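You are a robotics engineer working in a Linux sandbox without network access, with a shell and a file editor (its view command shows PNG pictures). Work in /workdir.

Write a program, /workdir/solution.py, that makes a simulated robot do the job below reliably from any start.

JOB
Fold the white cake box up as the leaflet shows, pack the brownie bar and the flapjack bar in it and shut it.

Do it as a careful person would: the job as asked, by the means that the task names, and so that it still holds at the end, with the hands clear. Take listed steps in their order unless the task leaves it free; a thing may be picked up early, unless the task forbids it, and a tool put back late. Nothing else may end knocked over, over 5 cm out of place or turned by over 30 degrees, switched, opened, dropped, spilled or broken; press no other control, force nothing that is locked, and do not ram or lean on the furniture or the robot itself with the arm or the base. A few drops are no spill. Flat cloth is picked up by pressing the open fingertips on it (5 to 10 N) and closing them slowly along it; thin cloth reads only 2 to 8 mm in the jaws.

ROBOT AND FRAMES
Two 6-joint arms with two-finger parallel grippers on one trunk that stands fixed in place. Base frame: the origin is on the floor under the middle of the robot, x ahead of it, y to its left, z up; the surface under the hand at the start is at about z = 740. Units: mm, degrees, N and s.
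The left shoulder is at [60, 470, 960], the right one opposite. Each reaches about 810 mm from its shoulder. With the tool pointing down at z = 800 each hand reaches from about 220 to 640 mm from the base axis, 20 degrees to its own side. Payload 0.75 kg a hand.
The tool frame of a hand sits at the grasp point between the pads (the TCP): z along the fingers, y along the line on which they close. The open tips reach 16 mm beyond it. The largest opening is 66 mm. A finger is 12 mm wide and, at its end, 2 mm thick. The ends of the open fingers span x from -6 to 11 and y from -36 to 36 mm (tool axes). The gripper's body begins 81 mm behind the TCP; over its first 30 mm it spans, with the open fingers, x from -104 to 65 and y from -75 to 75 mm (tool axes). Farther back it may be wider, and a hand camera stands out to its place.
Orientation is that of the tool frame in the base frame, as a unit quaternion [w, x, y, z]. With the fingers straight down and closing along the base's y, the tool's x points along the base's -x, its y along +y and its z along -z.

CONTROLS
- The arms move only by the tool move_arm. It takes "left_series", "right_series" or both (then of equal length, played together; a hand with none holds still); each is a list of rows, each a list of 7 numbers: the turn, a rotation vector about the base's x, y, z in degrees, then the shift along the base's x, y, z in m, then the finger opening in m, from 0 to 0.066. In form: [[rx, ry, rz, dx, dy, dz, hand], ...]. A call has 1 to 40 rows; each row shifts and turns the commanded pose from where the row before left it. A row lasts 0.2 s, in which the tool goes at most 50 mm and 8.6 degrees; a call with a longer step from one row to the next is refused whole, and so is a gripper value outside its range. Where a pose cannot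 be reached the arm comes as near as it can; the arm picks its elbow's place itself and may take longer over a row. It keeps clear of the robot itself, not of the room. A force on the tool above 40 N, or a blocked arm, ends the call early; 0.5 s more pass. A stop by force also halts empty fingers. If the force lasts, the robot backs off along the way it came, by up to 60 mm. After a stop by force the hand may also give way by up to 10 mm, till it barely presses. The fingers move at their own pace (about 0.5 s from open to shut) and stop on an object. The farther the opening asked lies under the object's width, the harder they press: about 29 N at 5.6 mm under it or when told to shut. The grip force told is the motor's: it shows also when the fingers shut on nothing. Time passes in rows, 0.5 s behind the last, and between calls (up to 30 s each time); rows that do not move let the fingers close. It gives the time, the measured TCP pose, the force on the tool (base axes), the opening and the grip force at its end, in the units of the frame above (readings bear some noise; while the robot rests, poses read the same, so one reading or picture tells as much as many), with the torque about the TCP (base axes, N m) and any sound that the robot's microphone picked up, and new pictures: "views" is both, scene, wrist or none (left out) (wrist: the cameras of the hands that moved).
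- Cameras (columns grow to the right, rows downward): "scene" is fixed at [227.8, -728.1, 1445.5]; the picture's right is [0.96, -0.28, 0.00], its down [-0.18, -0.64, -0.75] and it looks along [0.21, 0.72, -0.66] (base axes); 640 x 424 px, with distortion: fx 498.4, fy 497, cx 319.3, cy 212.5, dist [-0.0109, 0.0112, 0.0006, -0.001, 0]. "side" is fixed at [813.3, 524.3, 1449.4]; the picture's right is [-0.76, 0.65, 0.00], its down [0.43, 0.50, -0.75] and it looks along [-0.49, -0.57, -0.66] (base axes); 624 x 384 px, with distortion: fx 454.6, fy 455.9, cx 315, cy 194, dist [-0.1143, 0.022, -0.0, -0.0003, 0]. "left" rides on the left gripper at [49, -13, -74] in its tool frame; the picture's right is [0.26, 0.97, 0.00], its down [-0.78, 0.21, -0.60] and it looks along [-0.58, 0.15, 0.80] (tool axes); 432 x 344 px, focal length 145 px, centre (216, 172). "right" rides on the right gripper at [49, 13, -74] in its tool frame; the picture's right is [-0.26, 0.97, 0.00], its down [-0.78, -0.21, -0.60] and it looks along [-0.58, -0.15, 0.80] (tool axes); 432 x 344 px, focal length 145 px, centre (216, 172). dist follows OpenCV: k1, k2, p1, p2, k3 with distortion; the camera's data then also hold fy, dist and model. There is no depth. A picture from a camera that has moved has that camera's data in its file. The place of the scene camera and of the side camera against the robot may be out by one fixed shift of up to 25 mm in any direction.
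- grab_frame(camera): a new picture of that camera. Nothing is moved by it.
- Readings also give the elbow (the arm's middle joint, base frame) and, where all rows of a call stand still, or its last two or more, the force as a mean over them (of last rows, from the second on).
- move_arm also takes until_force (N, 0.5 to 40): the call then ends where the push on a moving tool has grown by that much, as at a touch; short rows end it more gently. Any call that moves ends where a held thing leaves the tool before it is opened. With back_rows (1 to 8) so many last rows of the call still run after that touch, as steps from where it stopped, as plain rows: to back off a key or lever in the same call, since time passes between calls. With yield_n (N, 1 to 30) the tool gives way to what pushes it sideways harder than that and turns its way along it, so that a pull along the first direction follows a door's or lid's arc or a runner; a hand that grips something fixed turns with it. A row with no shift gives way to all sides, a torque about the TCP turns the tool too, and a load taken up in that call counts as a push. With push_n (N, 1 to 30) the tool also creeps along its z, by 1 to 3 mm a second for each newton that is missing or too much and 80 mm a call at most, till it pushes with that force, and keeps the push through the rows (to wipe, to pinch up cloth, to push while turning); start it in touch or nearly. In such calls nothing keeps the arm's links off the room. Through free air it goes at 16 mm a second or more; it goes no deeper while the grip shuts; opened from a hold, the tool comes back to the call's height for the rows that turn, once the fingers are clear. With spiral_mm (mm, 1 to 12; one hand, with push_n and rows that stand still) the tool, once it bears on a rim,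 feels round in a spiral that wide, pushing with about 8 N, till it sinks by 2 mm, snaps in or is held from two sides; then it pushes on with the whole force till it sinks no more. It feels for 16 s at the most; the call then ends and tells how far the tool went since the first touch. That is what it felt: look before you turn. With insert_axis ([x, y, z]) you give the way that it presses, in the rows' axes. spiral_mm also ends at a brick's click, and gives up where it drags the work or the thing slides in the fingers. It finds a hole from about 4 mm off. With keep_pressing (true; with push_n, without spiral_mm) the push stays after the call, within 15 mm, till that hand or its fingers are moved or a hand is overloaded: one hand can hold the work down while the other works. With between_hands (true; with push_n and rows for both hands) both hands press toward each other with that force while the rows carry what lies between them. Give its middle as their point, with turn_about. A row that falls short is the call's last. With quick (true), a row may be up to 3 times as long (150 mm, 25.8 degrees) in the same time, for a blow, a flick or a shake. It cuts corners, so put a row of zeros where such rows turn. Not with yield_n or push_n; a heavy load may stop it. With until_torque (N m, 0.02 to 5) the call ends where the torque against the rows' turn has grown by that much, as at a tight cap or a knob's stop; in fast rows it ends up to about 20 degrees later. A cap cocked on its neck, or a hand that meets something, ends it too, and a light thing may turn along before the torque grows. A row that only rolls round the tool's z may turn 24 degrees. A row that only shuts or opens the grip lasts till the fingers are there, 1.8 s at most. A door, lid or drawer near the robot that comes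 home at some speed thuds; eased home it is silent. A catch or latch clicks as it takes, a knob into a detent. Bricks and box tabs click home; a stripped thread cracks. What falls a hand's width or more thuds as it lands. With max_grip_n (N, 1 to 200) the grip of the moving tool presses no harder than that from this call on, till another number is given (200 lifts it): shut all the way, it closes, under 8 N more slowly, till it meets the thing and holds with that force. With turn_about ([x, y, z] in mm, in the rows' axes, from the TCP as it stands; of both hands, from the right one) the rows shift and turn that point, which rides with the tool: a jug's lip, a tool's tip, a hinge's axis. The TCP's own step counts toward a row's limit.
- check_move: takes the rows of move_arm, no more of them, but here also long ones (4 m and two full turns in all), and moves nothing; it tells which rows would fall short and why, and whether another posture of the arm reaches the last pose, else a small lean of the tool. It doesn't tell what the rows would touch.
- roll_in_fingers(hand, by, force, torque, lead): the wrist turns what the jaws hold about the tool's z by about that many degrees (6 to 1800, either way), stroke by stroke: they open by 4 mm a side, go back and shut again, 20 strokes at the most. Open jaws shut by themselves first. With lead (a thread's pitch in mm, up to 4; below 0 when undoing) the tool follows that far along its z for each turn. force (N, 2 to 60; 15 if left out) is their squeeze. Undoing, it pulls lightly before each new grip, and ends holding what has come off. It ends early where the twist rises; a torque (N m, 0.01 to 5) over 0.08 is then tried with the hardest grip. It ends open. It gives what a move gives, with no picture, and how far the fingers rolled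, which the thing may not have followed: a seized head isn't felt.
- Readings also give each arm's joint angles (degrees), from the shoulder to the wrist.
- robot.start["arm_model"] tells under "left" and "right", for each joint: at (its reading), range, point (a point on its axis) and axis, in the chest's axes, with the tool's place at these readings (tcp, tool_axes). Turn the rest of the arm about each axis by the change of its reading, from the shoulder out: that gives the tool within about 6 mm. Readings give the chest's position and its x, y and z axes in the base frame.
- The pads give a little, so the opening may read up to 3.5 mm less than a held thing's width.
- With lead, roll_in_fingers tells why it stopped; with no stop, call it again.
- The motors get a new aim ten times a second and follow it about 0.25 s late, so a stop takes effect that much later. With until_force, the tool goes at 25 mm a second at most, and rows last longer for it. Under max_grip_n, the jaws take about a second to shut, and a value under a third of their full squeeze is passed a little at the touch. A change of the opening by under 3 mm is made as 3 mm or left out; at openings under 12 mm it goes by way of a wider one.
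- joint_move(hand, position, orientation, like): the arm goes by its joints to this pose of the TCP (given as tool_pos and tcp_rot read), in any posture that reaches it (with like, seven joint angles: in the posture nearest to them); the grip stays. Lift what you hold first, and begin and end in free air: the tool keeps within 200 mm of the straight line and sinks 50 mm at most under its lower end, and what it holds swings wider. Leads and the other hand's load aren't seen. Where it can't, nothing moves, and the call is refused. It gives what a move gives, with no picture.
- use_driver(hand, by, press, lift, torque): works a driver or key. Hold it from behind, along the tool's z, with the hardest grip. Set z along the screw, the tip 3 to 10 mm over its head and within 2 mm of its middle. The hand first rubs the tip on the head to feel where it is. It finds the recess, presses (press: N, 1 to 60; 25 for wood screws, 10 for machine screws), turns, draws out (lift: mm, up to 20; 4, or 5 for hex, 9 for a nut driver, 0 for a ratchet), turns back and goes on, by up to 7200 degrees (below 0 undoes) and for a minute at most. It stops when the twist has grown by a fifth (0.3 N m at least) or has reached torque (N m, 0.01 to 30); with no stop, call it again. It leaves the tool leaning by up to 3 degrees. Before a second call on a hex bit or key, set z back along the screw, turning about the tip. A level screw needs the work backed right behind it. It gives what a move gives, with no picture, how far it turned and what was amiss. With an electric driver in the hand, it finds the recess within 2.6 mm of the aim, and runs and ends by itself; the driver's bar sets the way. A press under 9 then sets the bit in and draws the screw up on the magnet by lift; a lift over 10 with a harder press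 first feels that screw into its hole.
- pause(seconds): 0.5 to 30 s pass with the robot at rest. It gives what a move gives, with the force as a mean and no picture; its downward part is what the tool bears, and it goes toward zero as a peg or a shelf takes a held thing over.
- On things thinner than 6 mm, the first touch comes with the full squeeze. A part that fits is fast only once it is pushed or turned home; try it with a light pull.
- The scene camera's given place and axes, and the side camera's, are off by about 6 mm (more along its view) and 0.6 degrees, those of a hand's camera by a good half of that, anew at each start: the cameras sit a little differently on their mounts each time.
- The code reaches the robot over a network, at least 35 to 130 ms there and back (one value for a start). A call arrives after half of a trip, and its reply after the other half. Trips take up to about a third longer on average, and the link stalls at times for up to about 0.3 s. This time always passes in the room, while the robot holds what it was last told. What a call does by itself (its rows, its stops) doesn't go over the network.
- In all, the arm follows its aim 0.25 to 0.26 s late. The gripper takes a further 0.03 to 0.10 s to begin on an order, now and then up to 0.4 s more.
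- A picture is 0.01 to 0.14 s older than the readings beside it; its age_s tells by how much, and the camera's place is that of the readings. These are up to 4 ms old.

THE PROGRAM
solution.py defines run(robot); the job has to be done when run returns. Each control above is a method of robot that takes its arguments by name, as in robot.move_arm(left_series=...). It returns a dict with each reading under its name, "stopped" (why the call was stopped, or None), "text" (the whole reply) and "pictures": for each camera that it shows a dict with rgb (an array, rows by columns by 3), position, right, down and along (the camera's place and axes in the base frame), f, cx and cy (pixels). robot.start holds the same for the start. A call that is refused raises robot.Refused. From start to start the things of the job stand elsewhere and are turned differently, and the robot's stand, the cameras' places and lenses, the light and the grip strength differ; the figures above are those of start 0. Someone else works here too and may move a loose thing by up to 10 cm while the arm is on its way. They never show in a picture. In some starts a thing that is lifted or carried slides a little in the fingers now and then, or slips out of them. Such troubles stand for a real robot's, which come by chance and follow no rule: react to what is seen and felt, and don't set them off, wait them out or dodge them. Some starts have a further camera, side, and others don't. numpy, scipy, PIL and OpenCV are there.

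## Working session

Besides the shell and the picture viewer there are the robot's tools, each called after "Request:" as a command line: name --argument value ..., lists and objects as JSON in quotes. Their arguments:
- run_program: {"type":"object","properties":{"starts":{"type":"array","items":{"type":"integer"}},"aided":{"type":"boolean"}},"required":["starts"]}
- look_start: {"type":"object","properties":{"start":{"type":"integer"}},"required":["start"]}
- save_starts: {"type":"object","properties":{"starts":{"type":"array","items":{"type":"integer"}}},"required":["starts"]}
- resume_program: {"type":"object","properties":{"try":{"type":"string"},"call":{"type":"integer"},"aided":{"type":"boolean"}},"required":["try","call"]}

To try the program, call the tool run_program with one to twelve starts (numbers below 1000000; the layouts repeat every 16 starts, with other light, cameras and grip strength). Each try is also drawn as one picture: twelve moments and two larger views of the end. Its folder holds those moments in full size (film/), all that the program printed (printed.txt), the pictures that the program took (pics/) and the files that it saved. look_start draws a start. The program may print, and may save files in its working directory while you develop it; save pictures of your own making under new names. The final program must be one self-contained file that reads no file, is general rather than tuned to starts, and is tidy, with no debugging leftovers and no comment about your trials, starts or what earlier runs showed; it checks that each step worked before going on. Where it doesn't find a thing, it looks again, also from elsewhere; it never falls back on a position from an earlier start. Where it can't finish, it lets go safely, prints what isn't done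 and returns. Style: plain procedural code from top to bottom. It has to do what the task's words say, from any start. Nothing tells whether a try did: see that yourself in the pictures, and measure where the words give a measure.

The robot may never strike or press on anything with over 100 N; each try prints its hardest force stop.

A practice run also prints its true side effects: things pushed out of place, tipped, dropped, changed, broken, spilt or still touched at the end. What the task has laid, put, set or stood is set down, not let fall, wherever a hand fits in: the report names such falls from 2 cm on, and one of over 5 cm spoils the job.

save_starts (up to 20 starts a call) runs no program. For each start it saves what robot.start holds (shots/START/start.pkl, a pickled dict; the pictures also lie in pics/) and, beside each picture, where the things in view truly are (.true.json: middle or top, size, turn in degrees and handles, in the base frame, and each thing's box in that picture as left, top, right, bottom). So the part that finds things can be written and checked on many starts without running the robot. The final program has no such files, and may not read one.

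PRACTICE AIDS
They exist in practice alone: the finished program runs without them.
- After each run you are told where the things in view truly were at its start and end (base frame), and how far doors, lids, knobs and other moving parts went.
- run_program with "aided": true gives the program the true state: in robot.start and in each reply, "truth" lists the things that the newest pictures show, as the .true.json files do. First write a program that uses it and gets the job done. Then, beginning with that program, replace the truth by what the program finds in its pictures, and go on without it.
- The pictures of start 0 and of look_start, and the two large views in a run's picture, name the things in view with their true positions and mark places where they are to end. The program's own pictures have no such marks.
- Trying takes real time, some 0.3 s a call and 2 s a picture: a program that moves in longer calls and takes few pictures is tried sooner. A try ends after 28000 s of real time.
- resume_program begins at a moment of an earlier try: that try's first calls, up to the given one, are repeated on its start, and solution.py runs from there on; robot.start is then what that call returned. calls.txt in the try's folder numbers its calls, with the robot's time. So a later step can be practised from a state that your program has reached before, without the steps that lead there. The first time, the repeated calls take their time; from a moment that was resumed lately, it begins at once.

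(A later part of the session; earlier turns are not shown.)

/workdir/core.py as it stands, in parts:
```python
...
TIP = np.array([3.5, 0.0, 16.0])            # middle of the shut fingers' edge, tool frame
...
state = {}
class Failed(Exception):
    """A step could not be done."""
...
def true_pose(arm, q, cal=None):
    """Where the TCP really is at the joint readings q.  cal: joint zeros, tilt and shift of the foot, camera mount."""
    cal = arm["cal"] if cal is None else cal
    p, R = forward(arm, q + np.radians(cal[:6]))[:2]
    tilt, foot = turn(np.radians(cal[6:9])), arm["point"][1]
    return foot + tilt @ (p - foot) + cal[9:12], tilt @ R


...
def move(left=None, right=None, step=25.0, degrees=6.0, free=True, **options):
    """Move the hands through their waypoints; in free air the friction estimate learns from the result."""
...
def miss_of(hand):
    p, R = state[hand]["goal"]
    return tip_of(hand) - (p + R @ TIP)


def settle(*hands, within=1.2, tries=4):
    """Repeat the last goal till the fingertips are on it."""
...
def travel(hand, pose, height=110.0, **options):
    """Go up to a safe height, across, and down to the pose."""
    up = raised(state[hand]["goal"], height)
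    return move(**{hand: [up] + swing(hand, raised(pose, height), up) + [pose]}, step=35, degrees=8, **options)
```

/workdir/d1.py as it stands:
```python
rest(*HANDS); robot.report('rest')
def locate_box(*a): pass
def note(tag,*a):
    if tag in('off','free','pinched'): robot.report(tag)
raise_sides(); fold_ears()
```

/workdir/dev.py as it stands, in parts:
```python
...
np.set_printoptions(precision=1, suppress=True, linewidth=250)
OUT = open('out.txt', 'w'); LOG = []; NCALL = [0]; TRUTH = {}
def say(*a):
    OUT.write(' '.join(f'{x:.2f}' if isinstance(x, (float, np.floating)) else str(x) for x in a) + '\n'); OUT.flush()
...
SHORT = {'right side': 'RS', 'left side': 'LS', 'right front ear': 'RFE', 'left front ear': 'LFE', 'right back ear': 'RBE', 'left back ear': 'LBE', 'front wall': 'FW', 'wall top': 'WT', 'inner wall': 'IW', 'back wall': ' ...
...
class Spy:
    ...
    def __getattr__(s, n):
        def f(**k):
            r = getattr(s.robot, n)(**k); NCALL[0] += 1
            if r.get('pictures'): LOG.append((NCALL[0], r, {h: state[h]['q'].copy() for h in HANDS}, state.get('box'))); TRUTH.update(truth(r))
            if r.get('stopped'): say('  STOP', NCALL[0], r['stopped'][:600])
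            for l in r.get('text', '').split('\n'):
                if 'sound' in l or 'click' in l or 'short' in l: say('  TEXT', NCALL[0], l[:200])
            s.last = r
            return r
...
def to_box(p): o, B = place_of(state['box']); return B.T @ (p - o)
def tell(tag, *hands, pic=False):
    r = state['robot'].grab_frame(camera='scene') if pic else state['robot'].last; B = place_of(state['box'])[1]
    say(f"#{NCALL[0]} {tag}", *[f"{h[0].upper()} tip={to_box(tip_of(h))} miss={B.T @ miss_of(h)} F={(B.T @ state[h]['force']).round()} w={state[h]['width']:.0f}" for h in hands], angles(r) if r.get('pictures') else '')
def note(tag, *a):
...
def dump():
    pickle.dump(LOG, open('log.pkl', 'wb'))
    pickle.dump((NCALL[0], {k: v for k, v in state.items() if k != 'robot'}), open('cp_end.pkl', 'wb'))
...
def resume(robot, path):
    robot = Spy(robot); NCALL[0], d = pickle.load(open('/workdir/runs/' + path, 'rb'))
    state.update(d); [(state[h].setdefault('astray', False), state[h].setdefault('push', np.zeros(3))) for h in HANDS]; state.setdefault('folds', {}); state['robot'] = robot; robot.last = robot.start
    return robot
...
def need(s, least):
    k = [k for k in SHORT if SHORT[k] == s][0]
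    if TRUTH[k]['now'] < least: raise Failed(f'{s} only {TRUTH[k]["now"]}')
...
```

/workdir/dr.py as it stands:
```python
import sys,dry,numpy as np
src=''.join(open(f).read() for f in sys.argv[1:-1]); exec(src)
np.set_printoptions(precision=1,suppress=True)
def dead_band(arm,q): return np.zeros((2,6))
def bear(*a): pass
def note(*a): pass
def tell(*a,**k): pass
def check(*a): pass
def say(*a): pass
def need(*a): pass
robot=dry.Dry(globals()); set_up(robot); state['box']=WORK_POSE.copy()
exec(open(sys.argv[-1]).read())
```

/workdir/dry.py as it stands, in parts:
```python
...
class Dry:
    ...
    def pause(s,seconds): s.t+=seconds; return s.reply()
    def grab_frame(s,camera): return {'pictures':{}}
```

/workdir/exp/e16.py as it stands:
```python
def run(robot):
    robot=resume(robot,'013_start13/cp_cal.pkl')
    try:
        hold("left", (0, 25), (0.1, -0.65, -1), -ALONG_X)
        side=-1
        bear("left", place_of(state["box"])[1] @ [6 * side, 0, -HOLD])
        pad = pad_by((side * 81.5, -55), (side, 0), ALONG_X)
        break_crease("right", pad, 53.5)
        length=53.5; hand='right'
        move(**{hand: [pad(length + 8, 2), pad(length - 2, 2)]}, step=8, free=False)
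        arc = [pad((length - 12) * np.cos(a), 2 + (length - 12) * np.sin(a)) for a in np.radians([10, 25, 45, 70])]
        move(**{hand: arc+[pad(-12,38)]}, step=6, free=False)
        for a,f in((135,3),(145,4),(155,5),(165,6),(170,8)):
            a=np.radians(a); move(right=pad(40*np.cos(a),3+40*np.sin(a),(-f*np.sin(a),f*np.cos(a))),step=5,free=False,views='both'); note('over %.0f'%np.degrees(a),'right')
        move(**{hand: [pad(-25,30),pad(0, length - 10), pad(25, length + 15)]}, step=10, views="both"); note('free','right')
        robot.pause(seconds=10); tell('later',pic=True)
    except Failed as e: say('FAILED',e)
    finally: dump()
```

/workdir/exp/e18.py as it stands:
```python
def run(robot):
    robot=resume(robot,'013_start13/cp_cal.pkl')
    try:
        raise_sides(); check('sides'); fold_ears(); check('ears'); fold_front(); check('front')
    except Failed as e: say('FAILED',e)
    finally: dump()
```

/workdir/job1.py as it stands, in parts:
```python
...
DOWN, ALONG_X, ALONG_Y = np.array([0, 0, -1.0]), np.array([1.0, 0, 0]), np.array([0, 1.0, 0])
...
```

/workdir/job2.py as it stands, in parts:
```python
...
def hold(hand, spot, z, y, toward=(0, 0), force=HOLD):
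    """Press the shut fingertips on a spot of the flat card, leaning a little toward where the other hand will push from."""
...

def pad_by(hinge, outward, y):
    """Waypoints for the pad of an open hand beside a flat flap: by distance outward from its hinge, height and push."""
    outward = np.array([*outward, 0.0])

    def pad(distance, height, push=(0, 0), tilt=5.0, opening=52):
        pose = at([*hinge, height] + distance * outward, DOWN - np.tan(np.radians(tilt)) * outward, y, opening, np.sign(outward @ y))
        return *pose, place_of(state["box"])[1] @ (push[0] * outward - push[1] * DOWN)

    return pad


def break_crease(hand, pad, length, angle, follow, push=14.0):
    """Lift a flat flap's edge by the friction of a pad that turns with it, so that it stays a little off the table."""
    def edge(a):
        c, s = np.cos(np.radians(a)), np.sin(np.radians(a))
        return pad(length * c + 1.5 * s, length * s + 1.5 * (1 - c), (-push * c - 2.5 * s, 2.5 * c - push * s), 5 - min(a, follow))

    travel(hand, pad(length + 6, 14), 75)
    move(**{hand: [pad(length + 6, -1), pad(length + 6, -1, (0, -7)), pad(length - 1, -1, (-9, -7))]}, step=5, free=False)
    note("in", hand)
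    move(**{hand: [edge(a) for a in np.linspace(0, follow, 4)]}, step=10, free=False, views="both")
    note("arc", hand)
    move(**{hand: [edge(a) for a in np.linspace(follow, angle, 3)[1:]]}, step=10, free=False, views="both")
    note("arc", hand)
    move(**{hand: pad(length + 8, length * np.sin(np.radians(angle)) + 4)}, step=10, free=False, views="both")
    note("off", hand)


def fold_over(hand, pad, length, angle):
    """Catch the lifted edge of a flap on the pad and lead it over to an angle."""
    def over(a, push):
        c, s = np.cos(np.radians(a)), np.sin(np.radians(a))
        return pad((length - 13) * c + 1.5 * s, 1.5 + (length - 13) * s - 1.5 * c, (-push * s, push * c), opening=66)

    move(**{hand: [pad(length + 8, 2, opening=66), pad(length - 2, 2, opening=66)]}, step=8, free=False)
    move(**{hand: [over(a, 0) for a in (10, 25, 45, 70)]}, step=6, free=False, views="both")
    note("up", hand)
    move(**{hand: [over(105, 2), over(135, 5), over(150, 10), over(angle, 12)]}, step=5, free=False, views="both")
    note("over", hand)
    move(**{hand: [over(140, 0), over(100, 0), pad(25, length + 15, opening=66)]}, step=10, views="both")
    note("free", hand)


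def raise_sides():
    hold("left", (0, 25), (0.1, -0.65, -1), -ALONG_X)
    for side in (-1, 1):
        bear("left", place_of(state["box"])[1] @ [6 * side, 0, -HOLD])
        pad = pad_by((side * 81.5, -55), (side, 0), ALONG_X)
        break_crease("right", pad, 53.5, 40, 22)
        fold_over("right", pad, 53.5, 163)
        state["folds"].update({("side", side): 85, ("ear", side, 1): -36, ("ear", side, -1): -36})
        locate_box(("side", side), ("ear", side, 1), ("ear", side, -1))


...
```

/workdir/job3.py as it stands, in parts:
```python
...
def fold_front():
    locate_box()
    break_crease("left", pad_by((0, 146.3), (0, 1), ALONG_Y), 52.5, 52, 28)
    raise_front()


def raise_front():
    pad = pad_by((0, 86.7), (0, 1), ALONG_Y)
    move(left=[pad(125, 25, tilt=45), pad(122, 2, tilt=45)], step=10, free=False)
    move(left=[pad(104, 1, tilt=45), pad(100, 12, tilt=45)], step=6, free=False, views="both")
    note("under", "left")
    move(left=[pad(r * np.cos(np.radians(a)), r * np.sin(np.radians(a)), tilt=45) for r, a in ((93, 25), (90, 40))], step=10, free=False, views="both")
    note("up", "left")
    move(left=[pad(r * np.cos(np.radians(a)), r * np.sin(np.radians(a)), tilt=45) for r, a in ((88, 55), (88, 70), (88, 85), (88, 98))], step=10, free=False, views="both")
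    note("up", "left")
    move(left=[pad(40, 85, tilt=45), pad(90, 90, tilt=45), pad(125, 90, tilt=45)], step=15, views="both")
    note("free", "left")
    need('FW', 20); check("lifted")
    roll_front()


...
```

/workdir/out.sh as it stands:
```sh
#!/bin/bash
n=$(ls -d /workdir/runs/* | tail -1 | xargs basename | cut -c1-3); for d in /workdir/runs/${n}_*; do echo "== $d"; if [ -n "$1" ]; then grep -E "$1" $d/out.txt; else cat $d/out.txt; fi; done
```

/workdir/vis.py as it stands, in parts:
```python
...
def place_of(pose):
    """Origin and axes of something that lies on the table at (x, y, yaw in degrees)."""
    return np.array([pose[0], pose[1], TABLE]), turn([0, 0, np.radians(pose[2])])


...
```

```bash
cd /workdir; python3 - <<'E'
s=open('job2.py').read()
s=s.replace('def pad_by(hinge, outward, y):','def pad_by(hinge, outward, y, opening=66):').replace('tilt=5.0, opening=52):','tilt=5.0):').replace(', opening=66)\n\n    move','   )\n\n    move')
s=s.replace('(-push * s, push * c)   )','(-push * s, push * c))').replace('pad(length + 8, 2, opening=66), pad(length - 2, 2, opening=66)','pad(length + 8, 2), pad(length - 2, 2)').replace('pad(25, length + 15, opening=66)','pad(25, length + 15)')
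s=s.replace('hold("left", (0, 25)','hold("left", (0, 40)').replace('53.5, 40, 22','53.5, 40, 14')
open('job2.py','w').write(s)
s=open('job3.py').read()
s=s.replace('pad_by((0, 146.3), (0, 1), ALONG_Y)','pad_by((0, 146.3), (0, 1), ALONG_Y, 52)').replace('pad_by((0, 86.7), (0, 1), ALONG_Y)','pad_by((0, 86.7), (0, 1), ALONG_Y, 52)')
open('job3.py','w').write(s)
E
grep -n opening job2.py; python3 dr.py core.py vis.py job1.py job2.py job3.py d1.py; ./mk.sh core.py vis.py job1.py job2.py job3.py dev.py exp/e18.py
```

```text
17:def pad_by(hinge, outward, y, opening=66):
22:        pose = at([*hinge, height] + distance * outward, DOWN - np.tan(np.radians(tilt)) * outward, y, opening, np.sign(outward @ y))
rest                         t=3 hands 159 plate 190 leaf 275 table 308 extra 999 q3>71 |q4|<8 q5>70 |q6|<53
off                          t=22 hands 36 plate 2 leaf 122 table 36 extra 999 q3>88 |q4|<48 q5>24 |q6|<156
free                         t=34 hands 30 plate 7 leaf 110 table 84 extra 999 q3>88 |q4|<7 q5>41 |q6|<156
off                          t=45 hands 34 plate 63 leaf 2 table 63 extra 999 q3>35 |q4|<6 q5>53 |q6|<150
free                         t=56 hands 27 plate 135 leaf 5 table 79 extra 999 q3>37 |q4|<4 q5>63 |q6|<134
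pinched                      t=68 hands 82 plate 183 leaf 10 table 36 extra 999 q3>51 |q4|<62 q5>40 |q6|<131
pinched                      t=82 hands 97 plate 20 leaf 48 table 30 extra 999 q3>88 |q4|<99 q5>26 |q6|<81
pinched                      t=103 hands 68 plate 43 leaf 10 table 36 extra 999 q3>72 |q4|<90 q5>25 |q6|<107
pinched                      t=116 hands 98 plate 20 leaf 53 table 30 extra 999 q3>75 |q4|<98 q5>23 |q6|<94
```

Request:
resume_program --try "013_start13" --call 88 --aided true

```text
start 13: the program ran to its end; ended at 394 s after 95 calls; force stops 0; side effects: cake box is still touched; cake box front is still touched; picture: runs/028_start13/film.png
truly, at the start (base frame, mm): white cake box middle [364.0, -102.0, 742.0], turned 156.0 degrees; brownie bar middle [355.0, 180.0, 749.0], turned 138.0 degrees; white cake box inside top [363.0, -104.0, 743.0], turned 156.0 degrees; flapjack bar middle [493.0, 163.0, 749.0], turned 89.0 degrees; white cake box back wall middle [318.0, -206.0, 742.0], turned to -0.0 degrees (shut 90.0, open 0.0); white cake box right side middle [264.0, -59.0, 742.0], turned to 0.0 degrees (shut 90.0, open 0.0); white cake box right back ear middle [220.0, -162.0, 742.0], turned to 0.0 degrees (shut 90.0, open 0.0); white cake box left side middle [463.0, -146.0, 742.0], turned to -0.0 degrees (shut 90.0, open 0.0); white cake box front wall middle [409.0, 2.0, 742.0], turned to -0.0 degrees (shut 90.0, open 0.0); white cake box left back ear middle [418.0, -249.0, 742.0], turned to 0.0 degrees (shut 90.0, open 0.0); white cake box right front ear middle [310.0, 44.0, 742.0], turned to -0.0 degrees (shut 90.0, open 0.0); white cake box wall top middle [421.0, 29.0, 742.0], turned to 0.0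 degrees (shut 90.0, open 0.0); white cake box lid middle [275.0, -305.0, 741.0], turned to 0.0 degrees (shut 90.0, open 0.0); white cake box left front ear middle [508.0, -42.0, 742.0], turned to 0.0 degrees (shut 90.0, open 0.0); white cake box right lid wing middle [184.0, -269.0, 742.0], turned to 0.0 degrees (shut 90.0, open 0.0); white cake box inner wall middle [433.0, 56.0, 742.0], turned to 0.0 degrees (shut 90.0, open 0.0)
truly, at the end (base frame, mm): white cake box middle [388.0, -40.0, 741.0], turned 176.0 degrees; brownie bar middle [475.0, 296.0, 749.0], turned 83.0 degrees; white cake box inside top [387.0, -42.0, 743.0], turned 176.0 degrees; flapjack bar middle [328.0, 290.0, 749.0], turned 90.0 degrees; white cake box front wall middle [392.0, 27.0, 760.0], turned to 136.1 degrees (shut 90.0, open 0.0); white cake box wall top middle [391.0, 5.0, 780.0], turned to 9.9 degrees (shut 90.0, open 0.0); white cake box inner wall middle [389.0, -20.0, 796.0], turned to 1.1 degrees (shut 90.0, open 0.0); white cake box back wall middle [380.0, -153.0, 741.0], turned to 0.0 degrees (shut 90.0, open 0.0); white cake box left front ear middle [503.0, 64.0, 742.0], turned to 0.0 degrees (shut 90.0, open 0.0); white cake box left side middle [495.0, -48.0, 742.0], turned to 0.0 degrees (shut 90.0, open 0.0); white cake box right side middle [280.0, -33.0, 742.0], turned to 0.0 degrees (shut 90.0, open 0.0); white cake box right front ear middle [288.0, 79.0, 742.0], turned to 0.0 degrees (shut 90.0, open 0.0); white cake box left back ear middle [487.0, -160.0, 742.0], turned to 0.0 degrees (shut 90.0, open 0.0); white cake box right back ear middle [272.0, -145.0, 742.0], turned to 0.0 degrees (shut 90.0, open 0.0); white cake box lid middle [372.0, -261.0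, 741.0], turned to -0.0 degrees (shut 90.0, open 0.0); white cake box left lid wing middle [469.0, -272.0, 742.0], turned to 0.1 degrees (shut 90.0, open 0.0)
truly, parts that move: white cake box back wall turns from 90 (shut) to 0 (open) degrees: -0 at the start, -0 to -0 on the way, 0 at the end; white cake box right side turns from 90 (shut) to 0 (open) degrees: 0 at the start, 0 to 13.9 on the way, 0 at the end; white cake box right back ear turns from 90 (shut) to 0 (open) degrees: 0 at the start, 0 to 0.1 on the way, 0 at the end; white cake box left side turns from 90 (shut) to 0 (open) degrees: -0 at the start, -0 to 13.8 on the way, 0 at the end; white cake box front wall turns from 90 (shut) to 0 (open) degrees: -0 at the start, -0 to 138.3 on the way, 136.1 at the end; white cake box left back ear turns from 90 (shut) to 0 (open) degrees: 0 at the start, 0 to 0 on the way, 0 at the end; white cake box right front ear turns from 90 (shut) to 0 (open) degrees: -0 at the start, -0 to -0 on the way, 0 at the end; white cake box wall top turns from 90 (shut) to 0 (open) degrees: 0 at the start, 0 to 27.9 on the way, 9.9 at the end
```

```bash
cd /workdir; ./out.sh
```

```text
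== /workdir/runs/028_start13
#92 touch L tip=[ 1.4 39.3  5.7] miss=[ 1.4 -0.7  3.7] F=[-9. 10. 10.] w=0 
#93 press L tip=[ 1.3 39.3  5.3] miss=[0. 0. 0.] F=[  9. -11.  20.] w=0 
#96 in R tip=[-104.1  -54.2    2.2] miss=[-3.   0.8  0.3] F=[-16. -11.  13.] w=66 
#97 arc R tip=[-98.9 -55.1   7.5] miss=[ 2.3 -0.1 -0.4] F=[-21. -14.   4.] w=66 dbox [-0.6  2.   0.7] RS=14
#98 arc R tip=[-74.1 -63.8  27.2] miss=[16.7 -8.8 -2.4] F=[-2. -1. -8.] w=66 dbox [-0.6  2.   0.7] RS=0
#99 off R tip=[-108.6  -54.4   42.5] miss=[1.5 0.6 1.2] F=[ 7. 13. -5.] w=66 dbox [-0.6  2.   0.7] 
#101 up R tip=[-64.4 -55.4  42.3] miss=[-0.6 -0.4  0.3] F=[-2. -3. -7.] w=66 dbox [-0.6  2.   0.7] 
#102 over R tip=[-12.2 -63.4   4.9] miss=[ -1.8  -8.4 -12.8] F=[-11. -12.   6.] w=66 dbox [-0.6  2.   0.7] 
#103 free R tip=[-73.1 -55.   73.1] miss=[ 0.5 -0.   1.7] F=[ 8. 13. -5.] w=66 dbox [-0.6  2.   0.7] 
#106 located [93 25 74] [392.  -42.5  -1.8] RS=86 RFE=-36 RBE=-36 | true dbox [-1.   1.5 -0.2] 
#109 in R tip=[101.3 -55.5   2.1] miss=[ 0.2 -0.5  0.3] F=[32. 18. -2.] w=66 
#110 arc R tip=[ 97.5 -57.    7.4] miss=[-3.6 -2.  -0.4] F=[28. 14. -4.] w=66 dbox [-3.   2.5 -1.2] LS=14
#111 arc R tip=[ 65.  -55.2   9.9] miss=[-25.8  -0.2 -19.7] F=[13. 13. -7.] w=66 dbox [-4.   2.5 -2.2] LS=0
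#112 off R tip=[109.4 -54.9  44.3] miss=[-0.8  0.1  3. ] F=[-24. -19.   1.] w=66 dbox [-4.   2.5 -2.2] 
#114 up R tip=[ 61.  -53.6  41.3] miss=[-2.9  1.4 -0.6] F=[19. 17. -5.] w=66 dbox [-4.   2.5 -2.2] 
#115 over R tip=[ -1.5 -58.7   6.3] miss=[-11.8  -3.7 -11.4] F=[-1. -2.  9.] w=66 dbox [-4.   2.5 -2.2] 
#116 free R tip=[ 73.5 -56.3  73.9] miss=[-0.1 -1.3  2.5] F=[-19. -17.   0.] w=66 dbox [-4.   2.5 -2.2] 
#119 located [134   0  77] [389.9 -41.4  -3.8] RS=86 LS=73 RFE=-36 LFE=-36 RBE=-36 LBE=-36 | true dbox [-1.9  1.4 -0.2] 
CHECKPOINT sides 119
#123 located [137   0  35] [389.7 -41.2  -3.7] RS=86 LS=72 RFE=-36 LFE=-36 RBE=-36 LBE=-36 | true dbox [-1.7  2.2 -0.3] 
#124 beside R tip=[ 130.8 -124.6   14.8] miss=[-0.4  2.6 -0.2] F=[-13.  -6.   4.] w=0 
#125 square R tip=[ 72.4 -82.4  28.3] miss=[ 0.6 -0.5 -0.8] F=[-11.  -7.   5.] w=56 dbox [-1.7  2.2 -0.3] 
#126 pinched R tip=[ 84.4 -44.9  18.2] miss=[ 1.1  0.5 -0.1] F=[-11.  -8.   5.] w=10 dbox [-1.7  2.2 -0.3] 
#131 located [101   0   8] [389.8 -41.3  -3.8] RS=86 LS=72 RFE=-36 LFE=-36 RBE=-36 LBE=89 | true dbox [-1.8  2.3 -0.2] 
#132 beside R tip=[-130.  -126.8   14.6] miss=[ 1.2  0.4 -0.4] F=[-6. -7.  7.] w=0 
#133 square R tip=[-68.8 -81.7  21.2] miss=[-0.1  0.2  1.8] F=[-7. -8.  6.] w=63 dbox [-1.8  2.3 -0.2] 
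#134 pinched R tip=[-81.7 -44.8  19.1] miss=[-0.9  0.6  2.5] F=[-5. -9.  6.] w=14 dbox [-1.8  2.3 -0.2] 
#138 touch R tip=[  1.6 -33.3   5.6] miss=[1.6 1.7 3.6] F=[ -8. -10.  10.] w=0 
#139 press R tip=[  2.1 -32.6   5.4] miss=[0. 0. 0.] F=[10.  9. 28.] w=0 
#145 located [133  30   4] [389.9 -40.9  -3.7] RS=86 LS=71 RFE=-36 LFE=-36 RBE=89 LBE=89 | true dbox [-1.9  1.9 -0.3] 
#146 beside L tip=[131.7 128.1  14.1] miss=[ 0.5  0.9 -0.9] F=[-16.   8.   6.] w=0 
#147 square L tip=[71.9 82.  29.9] miss=[-0.2  0.1 -0.2] F=[-12.   9.   6.] w=56 dbox [-1.9  1.9 -0.3] 
#148 pinched L tip=[76.7 52.1 23.7] miss=[-2.8  0.6  0.2] F=[-13.  11.   5.] w=32 dbox [-1.9  1.9 -0.3] 
#153 located [117  21   3] [389.5 -41.4  -3.9] RS=86 LS=71 RFE=-36 LFE=76 RBE=89 LBE=89 | true dbox [-1.5  2.4 -0.1] 
#154 beside L tip=[-132.   127.1   14.5] miss=[-0.8 -0.1 -0.5] F=[-6.  7.  6.] w=0 
#155 square L tip=[-68.2  81.8  21. ] miss=[ 0.5 -0.1  1.7] F=[-6.  8.  5.] w=63 dbox [-1.5  2.4 -0.1] 
#156 pinched L tip=[-76.1  50.7  19.9] miss=[ 0.4 -0.8  2.1] F=[-6.  8.  5.] w=38 dbox [-1.5  1.4 -0.1] 
CHECKPOINT ears 157
#160 located [102  16   5] [389.3 -41.4  -3.9] RS=86 LS=71 RFE=76 LFE=76 RBE=89 LBE=89 | true dbox [-1.3  1.4 -0.1] 
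#162 in L tip=[ -0.5 171.7   1.8] miss=[-0.5 -0.2  0.5] F=[-8. 13.  8.] w=53 
#163 arc L tip=[  0.4 167.   17.1] miss=[ 0.4 -2.4  2.5] F=[-10.  22.   6.] w=53 dbox [-1.3  1.4 -0.1] FW=3 WT=12 IW=12
#164 arc L tip=[  0.  158.2  27.7] miss=[ 0.   2.4 -4.1] F=[-10.  24.   6.] w=53 dbox [-1.3  1.4 -0.1] FW=0 WT=28 IW=15
#165 off L tip=[  0.4 180.3  47.8] miss=[ 0.4 -0.6  0.2] F=[ 12. -11.  -4.] w=52 dbox [-1.3  1.4 -0.1] WT=8 IW=-0
#167 under L tip=[ -3.4 170.6  27.6] miss=[-3.4  2.3 -2.7] F=[-0.  2. -9.] w=52 dbox [-1.3  1.4 -0.1] FW=3 WT=10 IW=1
#168 up L tip=[ -4.  141.8  71. ] miss=[-4.   4.5 -5.2] F=[-2.  4. -8.] w=52 dbox [-1.3  1.4 -0.1] FW=24 WT=22 IW=8
#169 up L tip=[ -0.9  59.7 104.4] miss=[-0.9  3.6 -1.2] F=[-10.  11.   4.] w=52 dbox [-1.3  1.4 -0.1] FW=88 WT=17 IW=5
#170 free L tip=[ -3.9 193.5 105.8] miss=[-3.9  0.2 -2.6] F=[10. -6. -7.] w=52 dbox [-1.3  1.4 -0.1] FW=42 WT=10 IW=1
CHECKPOINT lifted 170
#171 beside L tip=[ -0.6 180.2  39.8] miss=[-0.6  0.1 -0.1] F=[-8.  5.  6.] w=0 
#172 half L tip=[ -0.  153.6  56. ] miss=[-0.   1.  -0.7] F=[-1.  2. -8.] w=0 dbox [-1.3  1.4 -0.1] 
#173 upright L tip=[  0.9 109.3  70.6] miss=[0.9 0.7 0.6] F=[-9.  8.  5.] w=45 dbox [-1.3  1.4 -0.1] FW=80 WT=12
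#174 roll L tip=[ 1.1 88.4 67.5] miss=[1.1 1.9 0.5] F=[-10.   9.   5.] w=51 dbox [-1.3  1.4 -0.1] FW=95 WT=13 IW=2
#175 roll L tip=[ 1.5 71.5 61.8] miss=[1.5 0.8 2.5] F=[-8. 10.  6.] w=51 dbox [-1.3  1.4 -0.1] FW=109
#176 roll L tip=[ 0.6 66.6 47.6] miss=[0.6 0.6 2.6] F=[-10.  10.   5.] w=47 dbox [-1.3  1.4 -0.1] FW=123
#177 roll L tip=[ 1.5 65.7 37.2] miss=[ 1.5 -1.3  5.2] F=[-11.  10.   4.] w=40 dbox [-1.3  1.4 -0.1] FW=134 WT=12
#178 roll L tip=[ 1.6 68.1 30.9] miss=[ 1.6 -4.4  7.9] F=[-6.  5.  5.] w=27 dbox [-1.3  1.4 -0.1] FW=138 WT=10 IW=1
#179 roll L tip=[ 3.4 80.3 23.3] miss=[3.4 2.3 3.3] F=[-12.  16.   4.] w=16 dbox [-1.3  1.4 -0.1] FW=129
#181 pinch L tip=[ 3.3 80.3 23.3] miss=[3.3 2.3 3.3] F=[-2.  4.  5.] w=4 dbox [-1.3  1.4 -0.1] FW=118
#183 open L tip=[ 4.3 82.3 23.3] miss=[4.3 4.3 3.3] F=[-3.  5.  0.] w=30 dbox [-1.3  1.4 -0.1] FW=136
CHECKPOINT front 183
```

```bash
cd /workdir; cat > exp/e19.py <<'E'
def now(s):
    r = state['robot'].grab_frame(camera='scene'); return TRUTH[[k for k in SHORT if SHORT[k] == s][0]]['now']
def run(robot):
    robot=resume(robot,'013_start13/cp_cal.pkl')
    try:
        hold("left", (0, 40), (0.1, -0.65, -1), -ALONG_X, toward=(-1,0))
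        pad = pad_by((-81.5, -55), (-1, 0), ALONG_X); L=53.5
        travel("right", pad(L + 6, 14), 75)
        for tilt in (4, -4, -12, -25):
            for push in (4, 7, 10, 14):
                P=lambda d,h,f=(0,0): pad(d,h,f,tilt)
                move(right=[P(L+8,14),P(L+6,8)]); settle('right',tries=2)
                move(right=[P(L + 6, -1), P(L + 6, -1, (0, -7)), P(L - 1, -1, (-push, -7))], step=5, free=False)
                m0=place_of(state['box'])[1].T@miss_of('right')
                move(right=[P(L*np.cos(a), L*np.sin(a), (-push*np.cos(a)-2*np.sin(a), 2*np.cos(a)-push*np.sin(a))) for a in np.radians([0,7,14])], step=10, free=False)
                m1=place_of(state['box'])[1].T@miss_of('right'); a1=now('RS'); robot.pause(seconds=3); a2=now('RS')
                say(tilt,push,'in',m0,'up',m1,a1,a2)
                move(right=[P(L+8,14)], free=False)
        tell('end','right',pic=True)
    except Failed as e: say('FAILED',e)
    finally: dump()
E
./mk.sh core.py vis.py job1.py job2.py job3.py dev.py exp/e19.py
```

```text
(no output)
```

Request:
resume_program --try "013_start13" --call 88 --aided true

```text
start 13: the program ran to its end; ended at 391 s after 132 calls; force stops 26, the hardest at 55 N; side effects: cake box is still touched; picture: runs/029_start13/film.png
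truly, at the start (base frame, mm): white cake box middle [364.0, -102.0, 742.0], turned 156.0 degrees; brownie bar middle [355.0, 180.0, 749.0], turned 138.0 degrees; white cake box inside top [363.0, -104.0, 743.0], turned 156.0 degrees; flapjack bar middle [493.0, 163.0, 749.0], turned 89.0 degrees; white cake box back wall middle [318.0, -206.0, 742.0], turned to -0.0 degrees (shut 90.0, open 0.0); white cake box right side middle [264.0, -59.0, 742.0], turned to 0.0 degrees (shut 90.0, open 0.0); white cake box right back ear middle [220.0, -162.0, 742.0], turned to 0.0 degrees (shut 90.0, open 0.0); white cake box left side middle [463.0, -146.0, 742.0], turned to -0.0 degrees (shut 90.0, open 0.0); white cake box front wall middle [409.0, 2.0, 742.0], turned to -0.0 degrees (shut 90.0, open 0.0); white cake box left back ear middle [418.0, -249.0, 742.0], turned to 0.0 degrees (shut 90.0, open 0.0); white cake box right front ear middle [310.0, 44.0, 742.0], turned to -0.0 degrees (shut 90.0, open 0.0); white cake box wall top middle [421.0, 29.0, 742.0], turned to 0.0 degrees (shut 90.0, open 0.0); white cake box lid middle [275.0, -305.0, 741.0], turned to 0.0 degrees (shut 90.0, open 0.0); white cake box left front ear middle [508.0, -42.0, 742.0], turned to 0.0 degrees (shut 90.0, open 0.0); white cake box right lid wing middle [184.0, -269.0, 742.0], turned to 0.0 degrees (shut 90.0, open 0.0); white cake box inner wall middle [433.0, 56.0, 742.0], turned to 0.0 degrees (shut 90.0, open 0.0)
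truly, at the end (base frame, mm): white cake box middle [449.0, -4.0, 741.0], turned -174.0 degrees; brownie bar middle [475.0, 296.0, 749.0], turned 83.0 degrees; white cake box inside top [450.0, -6.0, 743.0], turned -174.0 degrees; flapjack bar middle [328.0, 290.0, 749.0], turned 90.0 degrees; white cake box right side middle [342.0, -16.0, 742.0], turned to 0.0 degrees (shut 90.0, open 0.0); white cake box right back ear middle [354.0, -128.0, 742.0], turned to 1.3 degrees (shut 90.0, open 0.0); white cake box right front ear middle [330.0, 96.0, 742.0], turned to 0.0 degrees (shut 90.0, open 0.0); white cake box front wall middle [437.0, 109.0, 742.0], turned to 0.0 degrees (shut 90.0, open 0.0); white cake box wall top middle [434.0, 138.0, 742.0], turned to -0.0 degrees (shut 90.0, open 0.0); white cake box back wall middle [462.0, -117.0, 742.0], turned to 0.0 degrees (shut 90.0, open 0.0); white cake box inner wall middle [431.0, 168.0, 742.0], turned to 0.0 degrees (shut 90.0, open 0.0); white cake box left side middle [557.0, 8.0, 741.0], turned to -0.0 degrees (shut 90.0, open 0.0); white cake box right lid wing middle [377.0, -238.0, 742.0], turned to 0.1 degrees (shut 90.0, open 0.0); white cake box left front ear middle [545.0, 120.0, 742.0], turned to 0.0 degrees (shut 90.0, open 0.0); white cake box left back ear middle [569.0, -104.0, 742.0], turned to 0.0 degrees (shut 90.0, open 0.0); white cake box lid middle [473.0, -224.0, 742.0], turned to -0.0 degrees (shut 90.0, open 0.0)
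truly, parts that move: white cake box back wall turns from 90 (shut) to 0 (open) degrees: -0 at the start, -0 to -0 on the way, 0 at the end; white cake box right side turns from 90 (shut) to 0 (open) degrees: 0 at the start, -0.2 to 12.9 on the way, 0 at the end; white cake box right back ear turns from 90 (shut) to 0 (open) degrees: 0 at the start, 0 to 2 on the way, 1.3 at the end; white cake box left side turns from 90 (shut) to 0 (open) degrees: -0 at the start, -0 to 0.1 on the way, -0 at the end; white cake box front wall turns from 90 (shut) to 0 (open) degrees: -0 at the start, -0 to 0.1 on the way, 0 at the end; white cake box left back ear turns from 90 (shut) to 0 (open) degrees: 0 at the start, 0 to 0 on the way, 0 at the end; white cake box right front ear turns from 90 (shut) to 0 (open) degrees: -0 at the start, -0 to -0 on the way, 0 at the end; white cake box wall top turns from 90 (shut) to 0 (open) degrees: 0 at the start, 0 to 0 on the way, -0 at the end
```

```bash
cd /workdir; ./out.sh
```

```text
== /workdir/runs/029_start13
#92 touch L tip=[ 1.  38.9  5.8] miss=[ 1.  -1.1  3.8] F=[-9. 10.  9.] w=0 
#93 press L tip=[-0.3 39.4  5.3] miss=[0. 0. 0.] F=[ 15. -12.  19.] w=0 
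4 4 in [-5.1  0.4  0.4] up [4.2 0.2 2.8] 0.10 0.10
4 7 in [-4.9  1.6  0.5] up [6.2 0.6 3.5] -0.00 0.00
4 10 in [-2.3  0.8  0.3] up [-1.8  0.6 -2.8] 12.00 12.90
4 14 in [-2.2  0.5  0.9] up [-0.5 -1.1 -4.2] 10.10 11.60
  STOP 129 stopped in row 6 (right hand): the force on the tool passed its limit at 40 N (the readings are from after the stop); the commanded pose is now the measured one
-4 4 in [0. 0. 0.] up [11.2  6.2 14.9] 0.00 0.00
-4 7 in [2.  5.7 7.8] up [8.6 1.1 3.5] 0.00 0.00
-4 10 in [6.9 6.1 7.6] up [15.1  1.1  4.7] 0.00 0.00
-4 14 in [11.3  3.7  7.6] up [18.5  0.   5.2] 0.00 -0.00
  STOP 161 stopped in row 3 (right hand): the force on the tool passed its limit at 50 N (the readings are from after the stop); the commanded pose is now the measured one
-12 4 in [0. 0. 0.] up [10.8  2.3  6.7] 0.00 0.00
  STOP 169 stopped in row 2 (right hand): the force on the tool passed its limit at 51 N (the readings are from after the stop); the commanded pose is now the measured one
  STOP 170 stopped in row 5 (right hand): the force on the tool passed its limit at 41 N (the readings are from after the stop); the commanded pose is now the measured one
-12 7 in [0. 0. 0.] up [14.   0.9  4.4] 0.00 0.00
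  STOP 178 stopped in row 2 (right hand): the force on the tool passed its limit at 50 N (the readings are from after the stop); the commanded pose is now the measured one
  STOP 179 stopped in row 5 (right hand): the force on the tool passed its limit at 55 N (the readings are from after the stop); the commanded pose is now the measured one
  STOP 180 stopped in row 3 (right hand): the force on the tool passed its limit at 40 N (the readings are from after the stop); the commanded pose is now the measured one
-12 10 in [0. 0. 0.] up [0. 0. 0.] -0.00 -0.00
  STOP 185 stopped in row 3 (right hand): the force on the tool passed its limit at 40 N (the readings are from after the stop); the commanded pose is now the measured one
  STOP 186 stopped in row 3 (right hand): the force on the tool passed its limit at 44 N (the readings are from after the stop); the commanded pose is now the measured one
  STOP 187 stopped in row 3 (right hand): the force on the tool passed its limit at 51 N (the readings are from after the stop); the commanded pose is now the measured one
-12 14 in [0. 0. 0.] up [0. 0. 0.] -0.00 -0.00
  STOP 192 stopped in row 4 (right hand): the force on the tool passed its limit at 40 N (the readings are from after the stop); the commanded pose is now the measured one
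  STOP 193 stopped in row 4 (right hand): the force on the tool passed its limit at 40 N (the readings are from after the stop); the commanded pose is now the measured one
  STOP 194 stopped in row 3 (right hand): the force on the tool passed its limit at 51 N (the readings are from after the stop); the commanded pose is now the measured one
-25 4 in [0. 0. 0.] up [0. 0. 0.] -0.00 -0.00
  STOP 198 stopped in row 2 (right hand): the force on the tool passed its limit at 40 N (the readings are from after the stop); the commanded pose is now the measured one
  STOP 199 stopped in row 3 (right hand): the force on the tool passed its limit at 49 N (the readings are from after the stop); the commanded pose is now the measured one
  STOP 200 stopped in row 4 (right hand): the force on the tool passed its limit at 42 N (the readings are from after the stop); the commanded pose is now the measured one
  STOP 201 stopped in row 3 (right hand): the force on the tool passed its limit at 52 N (the readings are from after the stop); the commanded pose is now the measured one
-25 7 in [0. 0. 0.] up [0. 0. 0.] 0.00 0.00
  STOP 205 stopped in row 2 (right hand): the force on the tool passed its limit at 51 N (the readings are from after the stop); the commanded pose is now the measured one
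  STOP 206 stopped in row 3 (right hand): the force on the tool passed its limit at 47 N (the readings are from after the stop); the commanded pose is now the measured one
  STOP 207 stopped in row 3 (right hand): the force on the tool passed its limit at 40 N (the readings are from after the stop); the commanded pose is now the measured one
  STOP 208 stopped in row 3 (right hand): the force on the tool passed its limit at 53 N (the readings are from after the stop); the commanded pose is now the measured one
-25 10 in [0. 0. 0.] up [0. 0. 0.] 0.00 0.00
  STOP 212 stopped in row 2 (right hand): the force on the tool passed its limit at 48 N (the readings are from after the stop); the commanded pose is now the measured one
  STOP 213 stopped in row 3 (right hand): the force on the tool passed its limit at 50 N (the readings are from after the stop); the commanded pose is now the measured one
  STOP 214 stopped in row 4 (right hand): the force on the tool passed its limit at 43 N (the readings are from after the stop); the commanded pose is now the measured one
  STOP 215 stopped in row 3 (right hand): the force on the tool passed its limit at 53 N (the readings are from after the stop); the commanded pose is now the measured one
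-25 14 in [0. 0. 0.] up [0. 0. 0.] 0.00 0.00
  STOP 219 stopped in row 2 (right hand): the force on the tool passed its limit at 48 N (the readings are from after the stop); the commanded pose is now the measured one
#220 end R tip=[-108.9  -53.5   14. ] miss=[0. 0. 0.] F=[-7. -7.  1.] w=66 dbox [57.4 39.   8.7] RBE=1
```

```bash
cd /workdir; python3 - <<'E'
s=open('job2.py').read()
s=s.replace('53.5, 40, 14','53.5, 36, 0')
a=s.index('    move(**{hand: [pad(length + 6, -1), pad'); b=s.index('    move(**{hand: pad(length + 8, length * np.sin')
s=s[:a]+'''    move(**{hand: [pad(length + 5, -1), pad(length + 4, -1, (0, -5)), pad(length - 1, -1, (-12, -5))]}, step=5, free=False)
    note("in", hand)
    move(**{hand: [edge(a) for a in np.linspace(0, angle, 6)]}, step=10, free=False, views="both")
    note("arc", hand)
'''+s[b:]
s=s.replace('''        fold_over("right", pad, 53.5, 163)''','''        need("RS" if side < 0 else "LS", 5)
        fold_over("right", pad, 53.5, 163)''')
open('job2.py','w').write(s)
s=open('dev.py').read()
s=s.replace("if r.get('stopped'): say('  STOP', NCALL[0], r['stopped'][:600])","if r.get('stopped'):\n                say('  STOP', NCALL[0], r['stopped'][:90])\n                if STRICT[0]: STRICT[0] -= 1\n                if not STRICT[0]: raise Failed('stop')").replace("TRUTH = {}","TRUTH = {}; STRICT = [2]")
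open('dev.py','w').write(s)
E
./mk.sh core.py vis.py job1.py job2.py job3.py dev.py exp/e18.py
```

```text
(no output)
```

Request:
resume_program --try "013_start13" --call 88 --aided true

```text
start 13: the program ran to its end; ended at 246 s after 10 calls; force stops 0; side effects: cake box is still touched; picture: runs/030_start13/film.png
truly, at the start (base frame, mm): white cake box middle [364.0, -102.0, 742.0], turned 156.0 degrees; brownie bar middle [355.0, 180.0, 749.0], turned 138.0 degrees; white cake box inside top [363.0, -104.0, 743.0], turned 156.0 degrees; flapjack bar middle [493.0, 163.0, 749.0], turned 89.0 degrees; white cake box back wall middle [318.0, -206.0, 742.0], turned to -0.0 degrees (shut 90.0, open 0.0); white cake box right side middle [264.0, -59.0, 742.0], turned to 0.0 degrees (shut 90.0, open 0.0); white cake box right back ear middle [220.0, -162.0, 742.0], turned to 0.0 degrees (shut 90.0, open 0.0); white cake box left side middle [463.0, -146.0, 742.0], turned to -0.0 degrees (shut 90.0, open 0.0); white cake box front wall middle [409.0, 2.0, 742.0], turned to -0.0 degrees (shut 90.0, open 0.0); white cake box left back ear middle [418.0, -249.0, 742.0], turned to 0.0 degrees (shut 90.0, open 0.0); white cake box right front ear middle [310.0, 44.0, 742.0], turned to -0.0 degrees (shut 90.0, open 0.0); white cake box wall top middle [421.0, 29.0, 742.0], turned to 0.0 degrees (shut 90.0, open 0.0); white cake box lid middle [275.0, -305.0, 741.0], turned to 0.0 degrees (shut 90.0, open 0.0); white cake box left front ear middle [508.0, -42.0, 742.0], turned to 0.0 degrees (shut 90.0, open 0.0); white cake box right lid wing middle [184.0, -269.0, 742.0], turned to 0.0 degrees (shut 90.0, open 0.0); white cake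 box inner wall middle [433.0, 56.0, 742.0], turned to 0.0 degrees (shut 90.0, open 0.0)
truly, at the end (base frame, mm): white cake box middle [391.0, -42.0, 741.0], turned 178.0 degrees; brownie bar middle [475.0, 296.0, 749.0], turned 83.0 degrees; white cake box inside top [391.0, -44.0, 743.0], turned 178.0 degrees; flapjack bar middle [328.0, 290.0, 749.0], turned 90.0 degrees; white cake box front wall middle [395.0, 71.0, 742.0], turned to 0.1 degrees (shut 90.0, open 0.0); white cake box right side middle [283.0, -38.0, 742.0], turned to 0.0 degrees (shut 90.0, open 0.0); white cake box right back ear middle [279.0, -151.0, 742.0], turned to 0.0 degrees (shut 90.0, open 0.0); white cake box wall top middle [396.0, 101.0, 742.0], turned to 0.0 degrees (shut 90.0, open 0.0); white cake box inner wall middle [397.0, 130.0, 742.0], turned to 0.0 degrees (shut 90.0, open 0.0); white cake box left side middle [499.0, -46.0, 742.0], turned to 0.0 degrees (shut 90.0, open 0.0); white cake box right front ear middle [287.0, 74.0, 742.0], turned to 0.0 degrees (shut 90.0, open 0.0); white cake box left front ear middle [503.0, 67.0, 742.0], turned to 0.0 degrees (shut 90.0, open 0.0); white cake box back wall middle [387.0, -155.0, 742.0], turned to 0.0 degrees (shut 90.0, open 0.0); white cake box right lid wing middle [286.0, -263.0, 742.0], turned to 0.1 degrees (shut 90.0, open 0.0); white cake box left back ear middle [495.0, -158.0, 742.0], turned to 0.0 degrees (shut 90.0, open 0.0); white cake box lid middle [384.0, -263.0, 742.0], turned to -0.0 degrees (shut 90.0, open 0.0)
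truly, parts that move: white cake box back wall turns from 90 (shut) to 0 (open) degrees: -0 at the start, -0 to -0 on the way, 0 at the end; white cake box right side turns from 90 (shut) to 0 (open) degrees: 0 at the start, 0 to 0 on the way, 0 at the end; white cake box right back ear turns from 90 (shut) to 0 (open) degrees: 0 at the start, 0 to 0.1 on the way, 0 at the end; white cake box left side turns from 90 (shut) to 0 (open) degrees: -0 at the start, -0 to -0 on the way, 0 at the end; white cake box front wall turns from 90 (shut) to 0 (open) degrees: -0 at the start, -0 to 0.1 on the way, 0.1 at the end; white cake box left back ear turns from 90 (shut) to 0 (open) degrees: 0 at the start, 0 to 0 on the way, 0 at the end; white cake box right front ear turns from 90 (shut) to 0 (open) degrees: -0 at the start, -0 to -0 on the way, 0 at the end; white cake box wall top turns from 90 (shut) to 0 (open) degrees: 0 at the start, 0 to 0 on the way, 0 at the end
```

```bash
cd /workdir; ./out.sh
```

```text
== /workdir/runs/030_start13
#92 touch L tip=[ 1.  38.6  5.8] miss=[ 1.  -1.4  3.8] F=[-9. 10. 10.] w=0 
#93 press L tip=[ 1.  38.3  5.3] miss=[0. 0. 0.] F=[ 16. -15.  24.] w=0 
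#96 in R tip=[-100.8  -55.9    2.3] miss=[ 0.3 -0.9  0.4] F=[-17. -13.  11.] w=66 
#97 arc R tip=[-79.7 -61.1  33. ] miss=[13.1 -6.1 -1.6] F=[-2. -1. -8.] w=66 dbox [-0.6  1.   0.7] 
#98 off R tip=[-108.9  -54.4   39. ] miss=[1.2 0.6 0.7] F=[ 7. 14. -6.] w=66 dbox [-0.6  1.   0.7] 
FAILED RS only 0.0
```

```bash
cd /workdir; cat > exp/e20.py <<'E'
def now(s):
    r = state['robot'].grab_frame(camera='scene'); return TRUTH[[k for k in SHORT if SHORT[k] == s][0]]['now']
def show(tag,pic=False):
    a=state['right']; p,R=true_pose(a,a['q']); B=place_of(state['box'])[1]
    t=[to_box(p+R@(TIP+[0,s*a['width']/2,0])) for s in(-1,1)]; t.sort(key=lambda v:v[0])
    say('#',NCALL[0],tag,'outer',t[0],'inner z %.1f'%t[1][2],'xtilt %.1f'%np.degrees(np.arcsin((B.T@R)[2,0])),'F',(B.T@a['force']).round(),now('RS') if pic else '')
def run(robot):
    robot=resume(robot,'013_start13/cp_cal.pkl')
    try:
        hold("left", (0, 40), (0.1, -0.65, -1), -ALONG_X, toward=(-1,0))
        pad = pad_by((-81.5, -55), (-1, 0), ALONG_X); L=53.5
        travel("right", pad(L + 6, 14), 75)
        for down in (5,10):
            P=pad
            move(right=[P(L+8,14),P(L+6,8)]); settle('right',tries=2)
            move(right=[P(L + 5, -1), P(L + 4, -1, (0, -down))], step=5, free=False,views='wrist'); show('down')
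            for push in (4,8,11,14,17):
                move(right=P(L - 1, -1, (-push, -down)), step=5, free=False,views='wrist'); show(f'push {push}')
            for h,d in((-1,0),(0,2),(1,2),(3,2),(6,2),(10,2)):
                move(right=P(np.sqrt(L*L-h*h), h, (-14, d)), step=5, free=False,views='wrist'); show(f'h {h}',True)
            move(right=[P(L+8,14)], free=False)
        tell('end','right',pic=True)
    except Failed as e: say('FAILED',e)
    finally: dump()
E
./mk.sh core.py vis.py job1.py job2.py job3.py dev.py exp/e20.py
```

```text
(no output)
```

Request:
resume_program --try "013_start13" --call 88 --aided true

```text
start 13: the program ran to its end; ended at 273 s after 51 calls; force stops 0; side effects: cake box is still touched; picture: runs/031_start13/film.png
truly, at the start (base frame, mm): white cake box middle [364.0, -102.0, 742.0], turned 156.0 degrees; brownie bar middle [355.0, 180.0, 749.0], turned 138.0 degrees; white cake box inside top [363.0, -104.0, 743.0], turned 156.0 degrees; flapjack bar middle [493.0, 163.0, 749.0], turned 89.0 degrees; white cake box back wall middle [318.0, -206.0, 742.0], turned to -0.0 degrees (shut 90.0, open 0.0); white cake box right side middle [264.0, -59.0, 742.0], turned to 0.0 degrees (shut 90.0, open 0.0); white cake box right back ear middle [220.0, -162.0, 742.0], turned to 0.0 degrees (shut 90.0, open 0.0); white cake box left side middle [463.0, -146.0, 742.0], turned to -0.0 degrees (shut 90.0, open 0.0); white cake box front wall middle [409.0, 2.0, 742.0], turned to -0.0 degrees (shut 90.0, open 0.0); white cake box left back ear middle [418.0, -249.0, 742.0], turned to 0.0 degrees (shut 90.0, open 0.0); white cake box right front ear middle [310.0, 44.0, 742.0], turned to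 -0.0 degrees (shut 90.0, open 0.0); white cake box wall top middle [421.0, 29.0, 742.0], turned to 0.0 degrees (shut 90.0, open 0.0); white cake box lid middle [275.0, -305.0, 741.0], turned to 0.0 degrees (shut 90.0, open 0.0); white cake box left front ear middle [508.0, -42.0, 742.0], turned to 0.0 degrees (shut 90.0, open 0.0); white cake box right lid wing middle [184.0, -269.0, 742.0], turned to 0.0 degrees (shut 90.0, open 0.0); white cake box inner wall middle [433.0, 56.0, 742.0], turned to 0.0 degrees (shut 90.0, open 0.0)
truly, at the end (base frame, mm): white cake box middle [390.0, -40.0, 741.0], turned 178.0 degrees; brownie bar middle [475.0, 296.0, 749.0], turned 83.0 degrees; white cake box inside top [390.0, -41.0, 743.0], turned 178.0 degrees; flapjack bar middle [328.0, 290.0, 749.0], turned 90.0 degrees; white cake box front wall middle [393.0, 73.0, 742.0], turned to 0.1 degrees (shut 90.0, open 0.0); white cake box right back ear middle [279.0, -149.0, 742.0], turned to 0.1 degrees (shut 90.0, open 0.0); white cake box right side middle [282.0, -37.0, 742.0], turned to 0.0 degrees (shut 90.0, open 0.0); white cake box wall top middle [394.0, 103.0, 742.0], turned to 0.0 degrees (shut 90.0, open 0.0); white cake box inner wall middle [394.0, 133.0, 742.0], turned to 0.0 degrees (shut 90.0, open 0.0); white cake box left side middle [498.0, -43.0, 742.0], turned to 0.0 degrees (shut 90.0, open 0.0); white cake box right front ear middle [285.0, 76.0, 742.0], turned to 0.0 degrees (shut 90.0, open 0.0); white cake box left front ear middle [501.0, 70.0, 742.0], turned to 0.0 degrees (shut 90.0, open 0.0); white cake box back wall middle [387.0, -153.0, 742.0], turned to 0.0 degrees (shut 90.0, open 0.0); white cake box right lid wing middle [286.0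, -262.0, 742.0], turned to 0.1 degrees (shut 90.0, open 0.0); white cake box left back ear middle [495.0, -155.0, 742.0], turned to 0.0 degrees (shut 90.0, open 0.0); white cake box lid middle [384.0, -261.0, 742.0], turned to -0.0 degrees (shut 90.0, open 0.0)
truly, parts that move: white cake box back wall turns from 90 (shut) to 0 (open) degrees: -0 at the start, -0 to -0 on the way, 0 at the end; white cake box right side turns from 90 (shut) to 0 (open) degrees: 0 at the start, 0 to 10.8 on the way, 0 at the end; white cake box right back ear turns from 90 (shut) to 0 (open) degrees: 0 at the start, 0 to 0.1 on the way, 0.1 at the end; white cake box left side turns from 90 (shut) to 0 (open) degrees: -0 at the start, -0 to -0 on the way, 0 at the end; white cake box front wall turns from 90 (shut) to 0 (open) degrees: -0 at the start, -0 to 0.1 on the way, 0.1 at the end; white cake box left back ear turns from 90 (shut) to 0 (open) degrees: 0 at the start, 0 to 0 on the way, 0 at the end; white cake box right front ear turns from 90 (shut) to 0 (open) degrees: -0 at the start, -0 to -0 on the way, 0 at the end; white cake box wall top turns from 90 (shut) to 0 (open) degrees: 0 at the start, 0 to 0 on the way, 0 at the end
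```

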